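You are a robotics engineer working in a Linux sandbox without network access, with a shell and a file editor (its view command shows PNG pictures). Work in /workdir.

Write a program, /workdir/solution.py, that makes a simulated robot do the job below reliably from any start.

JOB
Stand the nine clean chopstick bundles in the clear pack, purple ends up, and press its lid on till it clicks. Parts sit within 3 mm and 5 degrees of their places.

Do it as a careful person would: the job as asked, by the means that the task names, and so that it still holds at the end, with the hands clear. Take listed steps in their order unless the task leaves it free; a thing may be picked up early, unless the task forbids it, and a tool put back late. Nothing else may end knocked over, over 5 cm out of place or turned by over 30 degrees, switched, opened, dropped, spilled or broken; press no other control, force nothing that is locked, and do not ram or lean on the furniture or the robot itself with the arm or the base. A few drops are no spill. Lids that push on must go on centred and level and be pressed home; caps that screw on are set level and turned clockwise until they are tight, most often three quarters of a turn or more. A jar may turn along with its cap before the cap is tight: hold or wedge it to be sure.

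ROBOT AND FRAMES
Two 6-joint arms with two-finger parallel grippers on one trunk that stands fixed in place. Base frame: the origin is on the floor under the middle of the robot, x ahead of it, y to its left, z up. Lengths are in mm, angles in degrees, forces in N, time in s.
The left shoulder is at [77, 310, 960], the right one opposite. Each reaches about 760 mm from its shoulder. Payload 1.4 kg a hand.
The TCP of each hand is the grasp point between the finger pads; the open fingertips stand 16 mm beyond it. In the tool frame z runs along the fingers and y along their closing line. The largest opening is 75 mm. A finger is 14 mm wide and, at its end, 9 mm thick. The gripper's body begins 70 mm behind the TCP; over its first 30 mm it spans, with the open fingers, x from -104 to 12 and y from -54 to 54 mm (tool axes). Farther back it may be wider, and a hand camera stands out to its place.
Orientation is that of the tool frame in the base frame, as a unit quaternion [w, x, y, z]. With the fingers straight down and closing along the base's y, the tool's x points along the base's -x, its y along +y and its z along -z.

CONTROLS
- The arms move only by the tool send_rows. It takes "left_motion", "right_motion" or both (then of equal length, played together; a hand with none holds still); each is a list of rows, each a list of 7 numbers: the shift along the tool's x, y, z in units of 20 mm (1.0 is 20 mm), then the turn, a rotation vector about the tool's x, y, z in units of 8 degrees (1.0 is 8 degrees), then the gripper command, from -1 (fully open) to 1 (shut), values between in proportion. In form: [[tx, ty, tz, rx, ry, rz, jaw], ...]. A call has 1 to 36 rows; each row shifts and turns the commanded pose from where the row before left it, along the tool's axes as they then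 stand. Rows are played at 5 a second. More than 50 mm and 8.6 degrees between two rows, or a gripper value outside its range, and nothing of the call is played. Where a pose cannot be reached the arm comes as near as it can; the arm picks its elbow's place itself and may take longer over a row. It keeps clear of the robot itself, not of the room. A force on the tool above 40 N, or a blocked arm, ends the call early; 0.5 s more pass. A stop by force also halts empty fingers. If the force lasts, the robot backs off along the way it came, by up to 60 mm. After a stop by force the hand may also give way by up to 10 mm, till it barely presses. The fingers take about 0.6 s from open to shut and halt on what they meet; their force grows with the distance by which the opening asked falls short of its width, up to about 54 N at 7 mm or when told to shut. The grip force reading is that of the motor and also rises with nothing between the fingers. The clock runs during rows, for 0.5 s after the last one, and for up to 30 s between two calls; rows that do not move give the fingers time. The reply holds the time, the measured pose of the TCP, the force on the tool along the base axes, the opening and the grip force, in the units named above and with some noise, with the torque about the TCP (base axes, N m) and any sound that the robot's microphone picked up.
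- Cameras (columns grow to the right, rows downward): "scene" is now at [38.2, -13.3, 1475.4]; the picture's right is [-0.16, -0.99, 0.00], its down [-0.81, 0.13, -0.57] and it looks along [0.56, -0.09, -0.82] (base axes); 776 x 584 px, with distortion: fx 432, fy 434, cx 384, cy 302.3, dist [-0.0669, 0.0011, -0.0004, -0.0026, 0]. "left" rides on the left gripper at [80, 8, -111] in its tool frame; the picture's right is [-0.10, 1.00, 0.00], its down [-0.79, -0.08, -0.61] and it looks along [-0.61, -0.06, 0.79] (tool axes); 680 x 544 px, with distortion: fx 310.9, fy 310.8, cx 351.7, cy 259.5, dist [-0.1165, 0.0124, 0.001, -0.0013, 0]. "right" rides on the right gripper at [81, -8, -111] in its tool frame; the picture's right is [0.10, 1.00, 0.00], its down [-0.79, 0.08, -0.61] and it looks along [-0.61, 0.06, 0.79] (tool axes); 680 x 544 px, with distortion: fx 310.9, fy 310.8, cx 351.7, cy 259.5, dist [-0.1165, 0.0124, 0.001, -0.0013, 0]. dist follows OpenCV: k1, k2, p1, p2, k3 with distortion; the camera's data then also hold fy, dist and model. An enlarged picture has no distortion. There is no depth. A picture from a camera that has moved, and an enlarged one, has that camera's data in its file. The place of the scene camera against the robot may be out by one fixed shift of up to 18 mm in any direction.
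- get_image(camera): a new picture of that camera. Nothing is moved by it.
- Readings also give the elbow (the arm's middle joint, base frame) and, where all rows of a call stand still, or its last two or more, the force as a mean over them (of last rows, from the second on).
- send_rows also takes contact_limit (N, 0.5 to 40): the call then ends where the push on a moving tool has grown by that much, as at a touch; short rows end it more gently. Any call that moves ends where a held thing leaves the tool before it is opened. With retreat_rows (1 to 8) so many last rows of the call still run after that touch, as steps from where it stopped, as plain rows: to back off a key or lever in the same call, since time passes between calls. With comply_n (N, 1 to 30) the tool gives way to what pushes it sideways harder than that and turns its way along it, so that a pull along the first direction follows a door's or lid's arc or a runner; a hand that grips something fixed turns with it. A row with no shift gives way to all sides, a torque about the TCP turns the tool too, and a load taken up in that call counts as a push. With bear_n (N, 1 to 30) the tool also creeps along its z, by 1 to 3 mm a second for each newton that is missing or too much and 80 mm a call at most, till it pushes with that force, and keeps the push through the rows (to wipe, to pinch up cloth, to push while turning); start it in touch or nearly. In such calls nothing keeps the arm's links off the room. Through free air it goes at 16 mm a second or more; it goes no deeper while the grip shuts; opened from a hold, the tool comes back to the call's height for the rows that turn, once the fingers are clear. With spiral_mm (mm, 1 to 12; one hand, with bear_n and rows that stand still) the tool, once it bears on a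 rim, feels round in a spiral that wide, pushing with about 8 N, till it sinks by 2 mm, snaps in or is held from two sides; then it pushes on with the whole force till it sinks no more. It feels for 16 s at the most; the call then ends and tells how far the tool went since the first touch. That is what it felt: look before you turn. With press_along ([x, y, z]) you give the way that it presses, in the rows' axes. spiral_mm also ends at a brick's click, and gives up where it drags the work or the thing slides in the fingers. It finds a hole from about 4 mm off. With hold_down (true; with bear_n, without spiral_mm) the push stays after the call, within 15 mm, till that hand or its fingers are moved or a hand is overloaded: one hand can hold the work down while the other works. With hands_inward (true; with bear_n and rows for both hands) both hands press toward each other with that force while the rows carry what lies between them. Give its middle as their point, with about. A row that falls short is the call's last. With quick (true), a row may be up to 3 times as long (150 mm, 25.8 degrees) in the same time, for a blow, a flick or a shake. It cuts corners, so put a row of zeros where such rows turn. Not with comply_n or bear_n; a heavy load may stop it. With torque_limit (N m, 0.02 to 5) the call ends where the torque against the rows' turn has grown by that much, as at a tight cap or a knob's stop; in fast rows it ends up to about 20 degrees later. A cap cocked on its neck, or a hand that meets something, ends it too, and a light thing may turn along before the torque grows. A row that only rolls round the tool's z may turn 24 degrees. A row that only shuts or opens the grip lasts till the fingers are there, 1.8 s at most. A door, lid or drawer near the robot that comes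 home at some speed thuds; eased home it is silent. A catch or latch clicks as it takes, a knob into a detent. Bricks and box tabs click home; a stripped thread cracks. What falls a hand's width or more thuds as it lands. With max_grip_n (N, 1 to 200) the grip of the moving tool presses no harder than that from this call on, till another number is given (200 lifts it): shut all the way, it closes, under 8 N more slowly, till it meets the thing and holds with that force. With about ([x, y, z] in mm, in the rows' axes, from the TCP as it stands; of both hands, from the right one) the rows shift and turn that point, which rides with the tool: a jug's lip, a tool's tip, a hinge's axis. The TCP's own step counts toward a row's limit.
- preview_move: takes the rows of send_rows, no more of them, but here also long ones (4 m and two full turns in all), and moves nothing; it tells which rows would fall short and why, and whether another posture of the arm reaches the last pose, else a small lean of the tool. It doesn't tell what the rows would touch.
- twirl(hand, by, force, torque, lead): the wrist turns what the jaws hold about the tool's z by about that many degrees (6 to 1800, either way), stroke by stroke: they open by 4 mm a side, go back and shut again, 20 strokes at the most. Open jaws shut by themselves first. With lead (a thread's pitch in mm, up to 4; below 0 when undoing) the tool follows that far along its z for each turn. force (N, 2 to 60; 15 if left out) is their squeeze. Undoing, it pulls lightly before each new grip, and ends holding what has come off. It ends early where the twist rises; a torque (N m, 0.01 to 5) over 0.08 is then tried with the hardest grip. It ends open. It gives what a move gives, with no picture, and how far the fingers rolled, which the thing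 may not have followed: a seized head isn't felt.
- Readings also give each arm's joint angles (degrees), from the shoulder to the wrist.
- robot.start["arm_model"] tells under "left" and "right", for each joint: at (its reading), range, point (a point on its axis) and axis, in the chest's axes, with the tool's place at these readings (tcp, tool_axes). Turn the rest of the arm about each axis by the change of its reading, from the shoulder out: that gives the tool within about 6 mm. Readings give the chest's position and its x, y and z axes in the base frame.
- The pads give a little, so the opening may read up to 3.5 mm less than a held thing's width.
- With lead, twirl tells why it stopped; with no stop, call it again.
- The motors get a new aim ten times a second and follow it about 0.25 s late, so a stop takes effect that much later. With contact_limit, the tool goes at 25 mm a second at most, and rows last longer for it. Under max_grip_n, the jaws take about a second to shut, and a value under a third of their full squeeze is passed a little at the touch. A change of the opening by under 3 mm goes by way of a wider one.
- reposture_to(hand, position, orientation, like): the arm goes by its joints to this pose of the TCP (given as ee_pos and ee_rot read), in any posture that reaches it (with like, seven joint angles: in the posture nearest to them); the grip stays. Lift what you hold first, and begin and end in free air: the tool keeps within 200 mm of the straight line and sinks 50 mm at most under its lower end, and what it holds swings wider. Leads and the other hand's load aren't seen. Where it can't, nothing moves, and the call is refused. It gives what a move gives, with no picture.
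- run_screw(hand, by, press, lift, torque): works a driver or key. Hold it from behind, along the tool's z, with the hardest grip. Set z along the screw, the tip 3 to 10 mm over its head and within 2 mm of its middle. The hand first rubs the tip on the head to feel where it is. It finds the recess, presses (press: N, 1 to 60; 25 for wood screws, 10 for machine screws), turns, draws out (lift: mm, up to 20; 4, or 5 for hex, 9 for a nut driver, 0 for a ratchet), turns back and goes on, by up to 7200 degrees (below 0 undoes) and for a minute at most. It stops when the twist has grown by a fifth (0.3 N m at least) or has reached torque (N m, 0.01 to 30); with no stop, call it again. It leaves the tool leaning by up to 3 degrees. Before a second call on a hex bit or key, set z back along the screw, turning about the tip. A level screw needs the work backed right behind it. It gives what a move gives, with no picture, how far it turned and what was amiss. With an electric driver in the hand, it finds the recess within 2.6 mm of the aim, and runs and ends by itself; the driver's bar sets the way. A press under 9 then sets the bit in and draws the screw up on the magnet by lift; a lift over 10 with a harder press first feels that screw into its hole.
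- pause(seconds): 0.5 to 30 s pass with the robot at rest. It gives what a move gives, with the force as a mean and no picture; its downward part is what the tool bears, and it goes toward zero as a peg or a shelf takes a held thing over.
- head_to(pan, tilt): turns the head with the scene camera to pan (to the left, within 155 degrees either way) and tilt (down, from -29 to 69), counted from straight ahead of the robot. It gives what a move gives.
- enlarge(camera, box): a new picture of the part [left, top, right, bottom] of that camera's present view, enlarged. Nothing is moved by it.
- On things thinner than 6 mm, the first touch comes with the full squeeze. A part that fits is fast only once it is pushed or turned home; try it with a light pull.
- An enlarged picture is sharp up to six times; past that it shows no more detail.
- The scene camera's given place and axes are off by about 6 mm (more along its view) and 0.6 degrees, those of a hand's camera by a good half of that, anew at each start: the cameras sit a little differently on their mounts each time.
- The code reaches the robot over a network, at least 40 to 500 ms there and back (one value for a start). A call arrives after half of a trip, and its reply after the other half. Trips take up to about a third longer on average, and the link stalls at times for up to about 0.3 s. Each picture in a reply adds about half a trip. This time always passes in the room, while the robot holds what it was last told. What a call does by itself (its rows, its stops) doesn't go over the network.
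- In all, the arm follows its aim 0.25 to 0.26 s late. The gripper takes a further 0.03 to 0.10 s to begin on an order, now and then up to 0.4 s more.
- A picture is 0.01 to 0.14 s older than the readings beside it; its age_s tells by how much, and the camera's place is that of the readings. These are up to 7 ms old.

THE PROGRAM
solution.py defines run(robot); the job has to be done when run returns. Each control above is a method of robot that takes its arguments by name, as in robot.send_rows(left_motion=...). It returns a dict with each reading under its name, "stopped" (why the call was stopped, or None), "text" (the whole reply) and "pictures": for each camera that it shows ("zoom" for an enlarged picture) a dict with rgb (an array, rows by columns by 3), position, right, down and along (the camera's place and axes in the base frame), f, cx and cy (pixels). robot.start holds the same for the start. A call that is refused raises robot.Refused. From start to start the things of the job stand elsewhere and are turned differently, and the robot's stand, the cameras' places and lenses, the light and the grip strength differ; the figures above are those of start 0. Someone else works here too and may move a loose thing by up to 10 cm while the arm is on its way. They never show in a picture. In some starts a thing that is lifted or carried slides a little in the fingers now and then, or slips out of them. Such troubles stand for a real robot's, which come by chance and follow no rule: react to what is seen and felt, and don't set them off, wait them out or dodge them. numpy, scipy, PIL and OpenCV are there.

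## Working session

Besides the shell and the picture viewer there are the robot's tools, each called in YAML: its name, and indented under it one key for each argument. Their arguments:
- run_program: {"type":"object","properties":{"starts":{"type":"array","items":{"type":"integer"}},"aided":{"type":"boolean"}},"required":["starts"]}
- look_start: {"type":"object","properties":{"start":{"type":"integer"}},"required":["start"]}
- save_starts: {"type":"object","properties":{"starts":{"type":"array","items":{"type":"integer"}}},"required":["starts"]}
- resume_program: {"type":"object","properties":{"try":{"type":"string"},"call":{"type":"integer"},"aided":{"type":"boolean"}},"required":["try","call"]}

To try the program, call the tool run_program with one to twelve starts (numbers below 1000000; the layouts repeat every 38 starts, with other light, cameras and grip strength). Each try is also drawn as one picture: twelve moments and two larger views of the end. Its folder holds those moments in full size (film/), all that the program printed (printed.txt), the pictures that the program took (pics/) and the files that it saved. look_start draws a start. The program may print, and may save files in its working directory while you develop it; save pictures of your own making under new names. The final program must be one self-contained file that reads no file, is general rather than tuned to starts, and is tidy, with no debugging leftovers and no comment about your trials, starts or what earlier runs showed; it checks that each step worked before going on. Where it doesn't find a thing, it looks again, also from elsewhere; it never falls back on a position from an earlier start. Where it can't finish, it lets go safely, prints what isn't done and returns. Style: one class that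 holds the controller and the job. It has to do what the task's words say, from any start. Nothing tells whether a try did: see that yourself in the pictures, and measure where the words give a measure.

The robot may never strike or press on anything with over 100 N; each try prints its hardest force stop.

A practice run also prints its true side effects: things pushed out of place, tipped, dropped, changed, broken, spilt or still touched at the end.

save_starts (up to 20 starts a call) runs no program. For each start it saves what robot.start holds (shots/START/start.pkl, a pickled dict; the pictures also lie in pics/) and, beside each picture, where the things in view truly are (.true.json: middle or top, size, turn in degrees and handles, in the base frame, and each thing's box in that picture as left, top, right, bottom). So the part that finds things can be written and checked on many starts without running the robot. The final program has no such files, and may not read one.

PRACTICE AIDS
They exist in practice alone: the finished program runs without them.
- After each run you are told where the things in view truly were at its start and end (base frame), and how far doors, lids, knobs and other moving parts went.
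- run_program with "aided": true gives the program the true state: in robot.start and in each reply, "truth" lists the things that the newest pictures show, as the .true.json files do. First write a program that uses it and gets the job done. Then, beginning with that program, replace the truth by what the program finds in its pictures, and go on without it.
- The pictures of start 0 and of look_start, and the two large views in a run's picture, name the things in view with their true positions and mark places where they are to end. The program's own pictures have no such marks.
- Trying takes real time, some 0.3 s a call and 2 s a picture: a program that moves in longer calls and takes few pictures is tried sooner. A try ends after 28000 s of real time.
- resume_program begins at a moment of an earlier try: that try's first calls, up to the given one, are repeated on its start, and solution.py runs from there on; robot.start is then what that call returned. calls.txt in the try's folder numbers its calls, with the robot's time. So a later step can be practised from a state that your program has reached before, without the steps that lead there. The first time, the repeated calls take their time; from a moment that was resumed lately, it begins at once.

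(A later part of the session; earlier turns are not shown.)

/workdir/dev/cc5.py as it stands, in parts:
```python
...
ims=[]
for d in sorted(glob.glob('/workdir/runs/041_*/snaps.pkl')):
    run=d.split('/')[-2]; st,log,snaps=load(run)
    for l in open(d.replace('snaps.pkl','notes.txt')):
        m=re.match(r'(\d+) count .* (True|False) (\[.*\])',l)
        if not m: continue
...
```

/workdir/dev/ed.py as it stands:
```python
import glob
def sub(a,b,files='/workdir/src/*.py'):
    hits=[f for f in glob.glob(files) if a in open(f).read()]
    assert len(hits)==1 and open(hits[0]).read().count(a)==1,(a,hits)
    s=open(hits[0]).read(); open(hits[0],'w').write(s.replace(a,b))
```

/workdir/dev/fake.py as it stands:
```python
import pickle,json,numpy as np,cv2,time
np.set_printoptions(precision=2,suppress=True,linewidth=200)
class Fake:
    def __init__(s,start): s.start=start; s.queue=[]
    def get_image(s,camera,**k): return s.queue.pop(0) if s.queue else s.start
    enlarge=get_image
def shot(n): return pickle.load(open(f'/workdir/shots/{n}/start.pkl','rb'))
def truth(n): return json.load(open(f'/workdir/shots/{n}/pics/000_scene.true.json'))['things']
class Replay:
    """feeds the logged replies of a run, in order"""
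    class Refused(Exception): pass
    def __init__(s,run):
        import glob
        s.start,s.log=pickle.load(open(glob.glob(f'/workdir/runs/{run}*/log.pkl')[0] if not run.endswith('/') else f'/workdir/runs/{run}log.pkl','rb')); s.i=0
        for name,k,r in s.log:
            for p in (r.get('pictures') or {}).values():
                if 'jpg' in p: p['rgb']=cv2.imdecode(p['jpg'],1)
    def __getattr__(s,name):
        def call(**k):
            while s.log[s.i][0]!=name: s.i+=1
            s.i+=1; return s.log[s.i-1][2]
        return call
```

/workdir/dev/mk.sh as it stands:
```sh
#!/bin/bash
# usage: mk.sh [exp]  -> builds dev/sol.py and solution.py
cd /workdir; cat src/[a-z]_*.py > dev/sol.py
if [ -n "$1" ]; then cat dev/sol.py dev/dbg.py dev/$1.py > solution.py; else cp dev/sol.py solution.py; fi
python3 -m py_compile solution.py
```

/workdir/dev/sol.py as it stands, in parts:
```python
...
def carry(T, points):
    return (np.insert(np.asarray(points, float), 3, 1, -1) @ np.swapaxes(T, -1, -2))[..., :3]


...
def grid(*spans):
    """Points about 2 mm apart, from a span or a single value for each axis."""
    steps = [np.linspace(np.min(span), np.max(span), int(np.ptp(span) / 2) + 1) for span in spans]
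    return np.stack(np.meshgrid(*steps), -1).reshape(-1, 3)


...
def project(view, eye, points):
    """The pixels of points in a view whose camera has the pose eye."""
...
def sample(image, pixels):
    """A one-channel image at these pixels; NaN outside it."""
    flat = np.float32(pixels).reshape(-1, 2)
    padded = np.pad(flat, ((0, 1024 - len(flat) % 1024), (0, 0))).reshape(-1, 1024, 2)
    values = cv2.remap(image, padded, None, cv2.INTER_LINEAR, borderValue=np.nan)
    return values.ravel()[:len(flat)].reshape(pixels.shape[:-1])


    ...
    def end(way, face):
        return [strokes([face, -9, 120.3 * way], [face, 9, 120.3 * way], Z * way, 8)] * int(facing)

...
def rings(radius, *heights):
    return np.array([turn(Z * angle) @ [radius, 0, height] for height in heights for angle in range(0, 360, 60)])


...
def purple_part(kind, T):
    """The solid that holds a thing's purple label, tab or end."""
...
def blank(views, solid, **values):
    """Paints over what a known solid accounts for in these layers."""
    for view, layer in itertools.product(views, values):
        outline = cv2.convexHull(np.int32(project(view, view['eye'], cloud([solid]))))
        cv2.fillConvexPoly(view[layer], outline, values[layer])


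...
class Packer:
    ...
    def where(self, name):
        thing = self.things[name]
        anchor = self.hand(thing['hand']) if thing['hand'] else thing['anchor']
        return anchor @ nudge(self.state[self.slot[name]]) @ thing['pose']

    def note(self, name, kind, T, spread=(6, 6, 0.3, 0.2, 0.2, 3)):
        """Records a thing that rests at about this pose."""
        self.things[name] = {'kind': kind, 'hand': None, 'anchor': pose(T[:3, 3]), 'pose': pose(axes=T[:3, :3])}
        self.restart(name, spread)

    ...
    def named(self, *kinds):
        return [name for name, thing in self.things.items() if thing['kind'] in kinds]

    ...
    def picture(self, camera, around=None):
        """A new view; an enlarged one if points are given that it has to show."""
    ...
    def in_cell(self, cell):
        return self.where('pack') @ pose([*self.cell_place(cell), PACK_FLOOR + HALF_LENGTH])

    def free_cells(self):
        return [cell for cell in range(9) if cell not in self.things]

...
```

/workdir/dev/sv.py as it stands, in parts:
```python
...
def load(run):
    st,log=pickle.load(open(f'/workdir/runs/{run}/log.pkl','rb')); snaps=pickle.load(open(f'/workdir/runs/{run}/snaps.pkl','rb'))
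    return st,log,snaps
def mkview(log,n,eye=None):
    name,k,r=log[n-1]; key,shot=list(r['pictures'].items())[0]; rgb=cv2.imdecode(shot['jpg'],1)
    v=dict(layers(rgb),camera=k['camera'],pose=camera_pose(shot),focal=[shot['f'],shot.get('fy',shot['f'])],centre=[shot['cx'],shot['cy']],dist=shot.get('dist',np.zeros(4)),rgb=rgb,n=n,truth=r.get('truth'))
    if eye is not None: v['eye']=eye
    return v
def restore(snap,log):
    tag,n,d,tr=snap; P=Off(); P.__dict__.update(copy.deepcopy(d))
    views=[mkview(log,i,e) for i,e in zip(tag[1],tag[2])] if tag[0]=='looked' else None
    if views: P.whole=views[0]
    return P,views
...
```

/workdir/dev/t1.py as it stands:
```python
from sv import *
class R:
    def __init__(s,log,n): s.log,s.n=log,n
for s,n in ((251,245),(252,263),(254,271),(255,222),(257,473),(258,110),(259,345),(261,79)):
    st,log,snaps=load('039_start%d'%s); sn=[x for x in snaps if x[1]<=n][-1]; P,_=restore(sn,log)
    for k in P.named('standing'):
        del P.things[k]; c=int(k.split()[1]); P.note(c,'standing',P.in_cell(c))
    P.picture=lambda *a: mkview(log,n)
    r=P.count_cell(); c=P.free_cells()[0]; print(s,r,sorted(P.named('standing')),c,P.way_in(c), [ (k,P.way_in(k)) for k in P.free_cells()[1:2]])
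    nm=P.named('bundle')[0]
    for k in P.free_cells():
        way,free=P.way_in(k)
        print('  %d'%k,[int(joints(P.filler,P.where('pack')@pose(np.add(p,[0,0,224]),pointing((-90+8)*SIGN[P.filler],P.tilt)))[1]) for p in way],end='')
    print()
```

```bash
cd /workdir; cat src/h_lid.py; cat dev/sv.py
```

```text
    # ------------------------------------------------------------------ closing the pack

    def over_pack(self, height, aside=0):
        """The lid's pose at a height over the pack, its tab across the rows and its x away from the filling hand."""
        side = SIGN[self.filler]
        return self.where('pack') @ pose([0.6 * aside, aside * side, height], turn(Z * (aside / 5 - 90) * side))

    def closing_dips(self):
        """How far the fingers that hold the tab may dip, if they are to put the lid on."""
        return [dip for dip in (2, 8, 15, 25, 35) if all(
            joints(self.filler, self.over_pack(*place) @ tab_grip(0, dip))[1] > 6
            for place in ((LID_SEAT - 15, 0), (280, 0), (280, 125)))] or [2]

    def lid_grips(self):
        """The ways to take the lid, best first, as (hand, its pose in the lid's frame, way out, opening, closes)."""
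        T, rise, dips, choices = self.where('lid'), Z * self.rise('lid'), self.closing_dips(), []
        for side, heading, dip, twist in itertools.product(
                SIGN, (0, 90, 180, 270), (2, 8, 15, 25, 35, 50, 65, 80), (0, 10, -10, 20, -20, 30, -30)):
            by_ends, grip = heading % 180 > 0, tab_grip(heading + twist, dip)
            closing = (T @ grip)[:3, 1]
            out = unit(np.cross(np.cross(closing, Z + 0.3 * T[:3, 2]), closing))
            margin = joints(side, pose([out * 0, out * 50, rise]) @ T @ grip)[1].min()
            if margin > 4 and not (by_ends and abs(twist) > 10):
                closes = side == self.filler and not by_ends and dip in dips
                cost = 60 * (not closes) + 20 * by_ends + abs(twist) + 150 / margin + abs(dip - 12) / 5
                cost += 4 * self.setbacks * self.random.random()
                choices.append((cost, side, grip, out, 75 if by_ends else 36 + abs(twist), closes))
        return [choice[1:] for choice in sorted(choices, key=lambda choice: choice[0])]

    def lid_grip(self):
        """The best of those ways that has room."""
        T, choices = self.where('lid'), self.lid_grips()
        rooms = {(side, opening): self.room(side, ['lid', OTHER[side]], opening)
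                 for side, opening in {(choice[0], choice[3]) for choice in choices}}
        for wanted, (side, grip, out, opening, closes) in itertools.product((18, 8, 3), choices):
            if all(rooms[side, opening](pose(out * back) @ T @ grip) > wanted for back in (0, 50)):
                return side, grip, out, opening, closes
        raise RuntimeError('no hand reaches the lid')

    def look_at_lid(self):
        """Measures the resting lid from the side with a hand's camera."""
        target = carry(self.where('lid'), Z * 85)
        for side in (self.filler, OTHER[self.filler]):
            if self.visit(side, target, (-60, -50, -70, -35), (30, 40, 50), (330, 380, 280)):
                self.doubt('lid', [3, 3, 0, 0, 0, 2])
                shares = self.measure([self.picture(side)], ['lid'], rough=True)['lid']
                return self.check_place('lid', np.mean(list(shares.values()) or 1))

    def pick_lid(self):
        self.look_at_lid()
        side, grip, out, opening, closes = self.lid_grip()
        self.park(OTHER[side])
        self.grip(side, opening)
        self.travel(side, pose(out * 50) @ self.where('lid') @ grip)
        self.doubt('lid', [2, 2, 2, 0, 0, 1])
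        shares = self.measure([self.picture(side)], ['lid'], rough=True)['lid']
        self.check_place('lid', max(shares.values(), default=1))
        goal, rise = self.where('lid') @ grip, self.rise('lid')
        for back, step in ((32, 6), (12, 4), (0, 3)):
            self.straight(side, pose(out * back) @ goal, step)
        self.settle(side, goal, 3, 1)
        self.seize(side, 2 * TAB[0] if opening == 75 else 2 * TAB[1], out * 50)
        self.attach('lid', side)
        self.things['lid']['ready'] = closes
        self.shift(side, Z * (rise + 15))

    def move_lid(self):
        """Stands the lid where the filling hand can take it for closing."""
        dips, side = self.closing_dips(), self.filler
        room = self.room(side, ['lid', *SIGN], 60)
        twists = np.tile([0, 15, -15, 28, -28], 2 * len(dips[:2]))
        grips = np.array([tab_grip(heading + twist, dip) for heading in (0, 180) for dip in dips[:2]
                          for twist in twists[:5]])

        def worth(T):
            return 2 * np.max(np.minimum(20, joints(side, T @ grips)[1] - 6) - abs(twists) / 5)

        def fit(T):
            return any(room(tool) > 18 for tool in (T @ grips)[joints(side, T @ grips)[1] > 6])

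        self.set_down('lid', worth, fit)
        self.park(OTHER[side])

    def lid_over_pack(self):
        """Where the middle of the lid's rim is, in the pack's frame."""
        return (inv(self.where('pack')) @ self.where('lid'))[:3, 3]

    def lid_view(self):
        corners = list(itertools.product((-62, 62), (-62, 62), (-12, 175)))
        return self.picture('scene', carry(self.where('lid'), corners))

    def lid_tool(self, height, aside=0):
        """The filling hand's pose when its lid is at a place over the pack."""
        flip = turn(Z * 180 * (self.held('lid')[2, 0] < 0))
        return self.over_pack(height, aside) @ pose(axes=flip) @ inv(self.held('lid'))

    def sink_lid(self, height, offset):
        """Lowers the lid's rim, upright and over a place, to a height or onto what stops it. Gives where it got."""
        side, lowest = self.filler, np.inf
        while True:
            rim = self.lid_over_pack()[2]
            if rim < lowest - 3:
                lowest, idle, free = rim, 0, self.command[side]
            if rim < height:
                return rim
            if idle >= 20:
                self.glide(side, free, 10)
                return rim
            sink = 20 if PACK_RIM + 45 < rim < 240 and not idle else 5
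            lid, aimed = self.where('lid'), pose([*offset, 0]) @ self.lid_tool(rim) @ self.held('lid')
            goal = pose(Z * -sink) @ lid @ nudge(gap(lid, aimed) * ([0.8] * 3 + [0.4] * 3))
            self.straight(side, goal @ inv(self.held('lid')), 3)
            idle += sink

    def learn_rim(self, height):
        """Corrects the state by the height at which the held lid's rim is felt to be."""
        self.doubt(self.filler + ' play', [2.5] * 3 + [0] * 3)
        T, slopes = self.linearise(lambda: self.where('lid'), ['lid', self.filler, self.filler + ' play'])
        row = np.r_[Z, np.cross(T[:3, 3], Z)] @ slopes
        gain = self.cover @ row / (row @ self.cover @ row + 0.5)
        self.state += gain * height
        self.cover -= np.outer(gain, row @ self.cover)

    def put_lid_on(self):
        """Slides the held lid over the bundles and onto the pack's neck, and lets go of it."""
        side = self.filler
        for offset in [(0, 0), (0, 0), (0, 0), (-2, 0), (2, 0), (0, -2), (0, 2), (-3, -3), (3, 3), (3, -3), (-3, 3)]:
            rim = self.lid_over_pack()
            if norm(rim[:2]) > 25 or rim[2] > 220:
                self.travel(side, self.lid_tool(285, 125))
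                shares = self.find_in_hand('lid', [self.picture(side), self.lid_view()])
                self.check_grip('lid', shares.get('near rim', 0) - 0.15)
                self.straight(side, self.lid_tool(285), 12)
            if self.sink_lid(PACK_RIM + 18, offset) > PACK_RIM + 18:
                self.shift(side, Z * (305 - self.lid_over_pack()[2]), 6)
                continue
            self.doubt('lid', [1.5, 0.5, 1.5, 0.5, 1.5, 0.5])
            self.measure([self.lid_view()], ['lid'])
            rim = self.sink_lid(LID_SEAT + 2, offset)
            if rim < PACK_RIM - 10:
                break
            self.learn_rim(PACK_RIM - rim)
            self.shift(side, Z * 40, 6)
        else:
            raise RuntimeError('the lid does not go onto the pack')
        self.grip(side, 34)
        self.note('lid', 'lid', self.over_pack(LID_SEAT + 2), (0.7, 0.7, 3, 1, 1, 1))
        self.straight(side, pose(Z * 50) @ self.hand(side) @ pose(Z * -20))
        self.park(side)

    def pressing_pose(self):
        """A hand, its pose with the fingertips on the lid beside the tab and little load on the wrist, its opening."""
        top, choices = self.over_pack(LID_SEAT + LID_HEIGHT), []
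        for side, heading, twist, dip in itertools.product(SIGN, (0, 180), range(-30, 31, 10), range(35, 91, 5)):
            T = top @ pose(axes=pointing(heading + twist, dip)) @ pose(-FINGERTIP)
            q, margins = joints(side, np.array([T, pressing(side, T, 25), pose(Z * 50) @ T]))
            if margins.min() > 4:
                value = min(*margins, 10) / 3 - np.abs(q[1] - q[0])[3:].max() - abs(twist) / 8
                choices.append((value + self.setbacks * self.random.random(), side, T, max(34, 18 + 0.9 * abs(twist))))
        if not choices:
            raise RuntimeError('no hand reaches over the lid')
        return max(choices, key=lambda choice: choice[0])[1:]

    def press_lid(self):
        """Presses the lid home, step by step harder till it clicks."""
        side, T, opening = self.pressing_pose()
        self.grip(side, opening)
        self.travel(side, pose(Z * 50) @ T)
        self.settle(side, pose(Z * 45) @ T, 2)
        self.straight(side, pose(Z * 18) @ T, 6)
        self.settle(side, pose(Z * 15) @ T, 2, 2)
        above = self.command[side]
        self.straight(side, pose(Z * -6) @ T, 3)
        touching = self.command[side]
        for force in range(4, 31, 2):
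            self.glide(side, pressing(side, touching, force), 3, may_stop=True)
            if self.reply['stopped'] or self.clicked and force >= 14:
                break
        self.glide(side, above, 8)
        self.shift(side, Z * 35)
        self.park(side)
        self.doubt('lid', [0.5, 0.5, 3, 1, 1, 0.5])
        shares = self.measure([self.lid_view()], ['lid'])['lid']
        self.closed = self.clicked and shares.get('near rim', 0) > 0.5 and self.lid_over_pack()[2] < LID_SEAT + 5
        if not self.closed:
            raise RuntimeError('the lid is not home')

    def find_lid_on_pack(self):
        """Looks for a lid that is nowhere else on the pack, where its rim is hard to tell from the label."""
        self.note('lid', 'lid', self.over_pack(LID_SEAT + 10), (1.5, 1.5, 10, 1.5, 1.5, 1.5))
        shares = self.measure([self.lid_view()], ['lid'], rough=True)['lid']
        if shares.get('near rim', 0) < 0.5 or shares.get('tab', 0) < 0.25:
            del self.things['lid']
            raise RuntimeError('the lid is not found')

    def close(self):
        """Takes the next step with the lid."""
        if 'lid' not in self.things:
            self.find_lid_on_pack()
        rim = self.lid_over_pack()
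        if self.things['lid']['hand']:
            self.put_lid_on() if self.things['lid']['ready'] else self.move_lid()
        elif norm(rim[:2]) < 12 and rim[2] < PACK_RIM - 8:
            self.press_lid()
        else:
            self.clicked = False
            self.pick_lid()
"""offline replay of surveys from snaps.pkl"""
from fake import *
from sol import *
import sys,copy
class Off(Packer):
    def __init__(s): pass
def load(run):
    st,log=pickle.load(open(f'/workdir/runs/{run}/log.pkl','rb')); snaps=pickle.load(open(f'/workdir/runs/{run}/snaps.pkl','rb'))
    return st,log,snaps
def mkview(log,n,eye=None):
    name,k,r=log[n-1]; key,shot=list(r['pictures'].items())[0]; rgb=cv2.imdecode(shot['jpg'],1)
    v=dict(layers(rgb),camera=k['camera'],pose=camera_pose(shot),focal=[shot['f'],shot.get('fy',shot['f'])],centre=[shot['cx'],shot['cy']],dist=shot.get('dist',np.zeros(4)),rgb=rgb,n=n,truth=r.get('truth'))
    if eye is not None: v['eye']=eye
    return v
def restore(snap,log):
    tag,n,d,tr=snap; P=Off(); P.__dict__.update(copy.deepcopy(d))
    views=[mkview(log,i,e) for i,e in zip(tag[1],tag[2])] if tag[0]=='looked' else None
    if views: P.whole=views[0]
    return P,views
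def draw(view,P,solids,col=(0,200,0),k=2,im=None):
    if im is None: im=cv2.resize(view['rgb'][...,::-1].copy(),None,fx=k,fy=k,interpolation=cv2.INTER_CUBIC)
    for T,h in solids:
        C=np.array(list(itertools.product((-1,1),repeat=3)))
        px=project(view,view['eye'],carry(T,C*h))*k
        for i,j in itertools.combinations(range(8),2):
            if np.abs(C[i]-C[j]).sum()==2: cv2.line(im,tuple(np.int32(px[i]).tolist()),tuple(np.int32(px[j]).tolist()),col,1,cv2.LINE_AA)
    return im
def crop(view,im,point,k=2,r=250):
    c=project(view,view['eye'],point)*k; x,y=np.int32(np.clip(c,r,[im.shape[1]-r,im.shape[0]-r])); return im[y-r:y+r,x-r:x+r]
```

```bash
cd /workdir/dev; export OMP_NUM_THREADS=1 OPENBLAS_NUM_THREADS=1; cp -r ../src src_041; python3 - <<'E'
from ed import sub
sub('''    def count_cell(self, hidden_cell=None):
        """Counts a free cell as filled: one that others hide, or the one that shows a standing bundle's purple end."""
        def score(cell):
            band, body, top = (np.nanmedian(sample(view['purple'], project(view, eye, carry(self.in_cell(cell), part))))
                               for part in (grid(-12, (-7, 7), (85, 115)), grid(-12, (-7, 7), (56, 70)),
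                                            grid((-8, 8), (-7, 7), 118)))
            return 1 if cell == hidden_cell else (band - max(body, 0)) * (top > 0.15)

        self.things.pop('expected', None)
        view = self.picture('scene', carry(self.where('pack'), rings(65, 175, 265)))
        eye = self.eye(view)
        cell = max(self.free_cells(), key=score)
        if score(cell) > 0.33:
            self.note(cell, 'standing', self.in_cell(cell))
        return cell in self.things
''','''    def filled(self, view, cell):
        """How clearly a view shows the purple end of a bundle that stands in a cell."""
        parts = grid(-12, (-7, 7), (85, 115)), grid(-12, (-7, 7), (56, 70)), grid((-8, 8), (-7, 7), 118)
        band, body, top = (np.nanmedian(sample(view['purple'], project(view, view['eye'], points)))
                           for points in map(partial(carry, self.in_cell(cell)), parts))
        return (band - max(body, 0)) * (top > 0.15)

    def count_cell(self, cell=None):
        """Counts this cell as filled if it looks so or others hide it, or else another that does. Tells if it did."""
        self.things.pop('expected', None)
        view = self.picture('scene', carry(self.where('pack'), rings(65, 175, 265)))
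        view['eye'] = self.eye(view)
        if cell is None or self.filled(view, cell) < 0.33 and not {cell + 3, cell + 6} & set(self.things):
            for name in self.named('bundle', 'spoilt', 'lid'):
                blank([view], purple_part(self.things[name]['kind'], self.where(name)), purple=0)
            cell = max(self.free_cells(), key=partial(self.filled, view))
            if self.filled(view, cell) < 0.33:
                return False
        self.note(cell, 'standing', self.in_cell(cell))
        return True
''')
sub('''self.count_cell(cell if {cell + 3, cell + 6} & set(self.things) else None):''','''self.count_cell(cell):''')
E
./mk.sh; awk 'length>120' sol.py; python3 t1.py | grep -v '^  '
cat > cc6.py <<'E'
from sv import *
import warnings,glob,re; warnings.simplefilter('ignore')
for d in sorted(glob.glob('/workdir/runs/041_*/snaps.pkl')):
    run=d.split('/')[-2]; st,log,snaps=load(run); out=[]
    for l in open(d.replace('snaps.pkl','notes.txt')):
        m=re.match(r'(\d+) count .* (True|False) (\[.*\])',l)
        if not m: continue
        n=int(m[1]); S=eval(m[3]); sn=[x for x in snaps if x[1]<=n][-1]; P,_=restore(sn,log)
        v=mkview(log,n); v['eye']=P.eye(v); a=[P.filled(v,c) for c in range(9)]
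        for name in P.named('bundle','spoilt','lid'): blank([v], purple_part(P.things[name]['kind'], P.where(name)), purple=0)
        b=[P.filled(v,c) for c in range(9)]
        if np.abs(np.subtract(a,b)).max()>0.1: print(run,n,sn[1],S,np.round(a,2),np.round(b,2))
E
python3 cc6.py
```

```text
251 True [0, 1, 2, 5] 3 ([[-92, -92.0, 174.0], [-92, np.float64(31.0), 174.0]], array([-1., -0.])) [(4, ([[-92, -92.0, 174.0], [-92, np.float64(-0.0), 174.0]], array([-1., -0.])))]
252 True [0, 1, 2, 7] 3 ([[np.float64(0.0), 92.0, 174.0]], array([0., 1.])) [(4, ([[np.float64(0.0), 92.0, 174.0]], array([0., 1.])))]
254 True [0, 1, 2, 8] 3 ([[np.float64(0.0), 92.0, 174.0]], array([0., 1.])) [(4, ([[np.float64(0.0), 92.0, 174.0]], array([0., 1.])))]
255 True [0, 1, 2, 4] 3 ([[-92, 92.0, 174.0], [-92, np.float64(-31.0), 174.0]], array([-1.,  0.])) [(5, ([[np.float64(-6.0), 92.0, 174.0]], array([-1.,  1.])))]
257 True [0, 1, 2, 3, 4, 5, 8] 6 ([[-92, 92.0, 174.0], [-92, np.float64(-31.0), 174.0]], array([-1.,  0.])) [(7, ([[-92, 92.0, 174.0], [-92, np.float64(0.0), 174.0]], array([-1.,  0.])))]
258 True [4] 0 ([[np.float64(31.0), 92.0, 174.0]], array([0., 1.])) [(1, ([[np.float64(31.0), 92.0, 174.0]], array([0., 1.])))]
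259 True [0, 1, 2, 8] 3 ([[np.float64(0.0), 92.0, 174.0]], array([0., 1.])) [(4, ([[np.float64(0.0), 92.0, 174.0]], array([0., 1.])))]
261 True [5] 0 ([[np.float64(31.0), 92.0, 174.0]], array([0., 1.])) [(1, ([[np.float64(31.0), 92.0, 174.0]], array([0., 1.])))]
041_start262 232 29 [0, 1, 2, 3] [-0.11  0.47  0.5   0.51  0.02 -0.01 -0.1   0.    0.  ] [-0.23  0.47  0.5   0.51  0.02 -0.01 -0.1   0.    0.  ]
041_start262 312 262 [0, 1, 2, 3, 5] [-0.14  0.46 -0.15  0.5   0.03  0.54 -0.11  0.    0.  ] [-0.27  0.46 -0.15  0.5   0.03  0.54 -0.11  0.    0.  ]
041_start264 353 29 [0, 1, 2, 3, 4, 5, 6] [-0.11 -0.15 -0.18 -0.1   0.56  0.51  0.5  -0.01 -0.01] [-0.11 -0.15 -0.18 -0.11  0.56  0.51  0.   -0.01 -0.01]
041_start264 402 29 [0, 1, 2, 3, 4, 5, 6, 8] [-0.1  -0.14 -0.05 -0.1   0.51 -0.11  0.5  -0.03  0.55] [-0.1  -0.14 -0.05 -0.11  0.51 -0.11  0.   -0.03  0.55]
041_start264 442 29 [0, 1, 2, 3, 4, 5, 6, 7, 8] [-0.08 -0.04 -0.07 -0.12 -0.09 -0.11  0.5   0.55  0.55] [-0.08 -0.04 -0.07 -0.13 -0.09 -0.11  0.    0.55  0.55]
041_start267 72 29 [3] [ 0.53 -0.   -0.    0.54  0.   -0.    0.    0.    0.  ] [ 0.41 -0.   -0.   -0.    0.   -0.    0.    0.    0.  ]
041_start271 391 110 [0, 1, 2, 3, 4, 5, 6] [-0.11 -0.18 -0.14 -0.14  0.5   0.58  0.52 -0.01 -0.04] [-0.11 -0.18 -0.14 -0.14  0.5   0.58  0.17 -0.01 -0.04]
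041_start271 443 110 [0, 1, 2, 3, 4, 5, 6, 7] [-0.09 -0.11 -0.14 -0.13 -0.14  0.52  0.51  0.52 -0.02] [-0.09 -0.11 -0.14 -0.13 -0.14  0.52  0.17  0.52 -0.02]
041_start271 482 110 [0, 1, 2, 3, 4, 5, 6, 7, 8] [-0.11 -0.12  0.02 -0.13 -0.15 -0.18  0.53  0.52  0.57] [-0.11 -0.12  0.02 -0.13 -0.15 -0.18  0.17  0.52  0.57]
```

```bash
cd /workdir; dev/mk.sh; cp solution.py dev/plain_042.py; cmp solution.py dev/sol.py && wc solution.py
```

```text
 1658 11244 90343 solution.py
```

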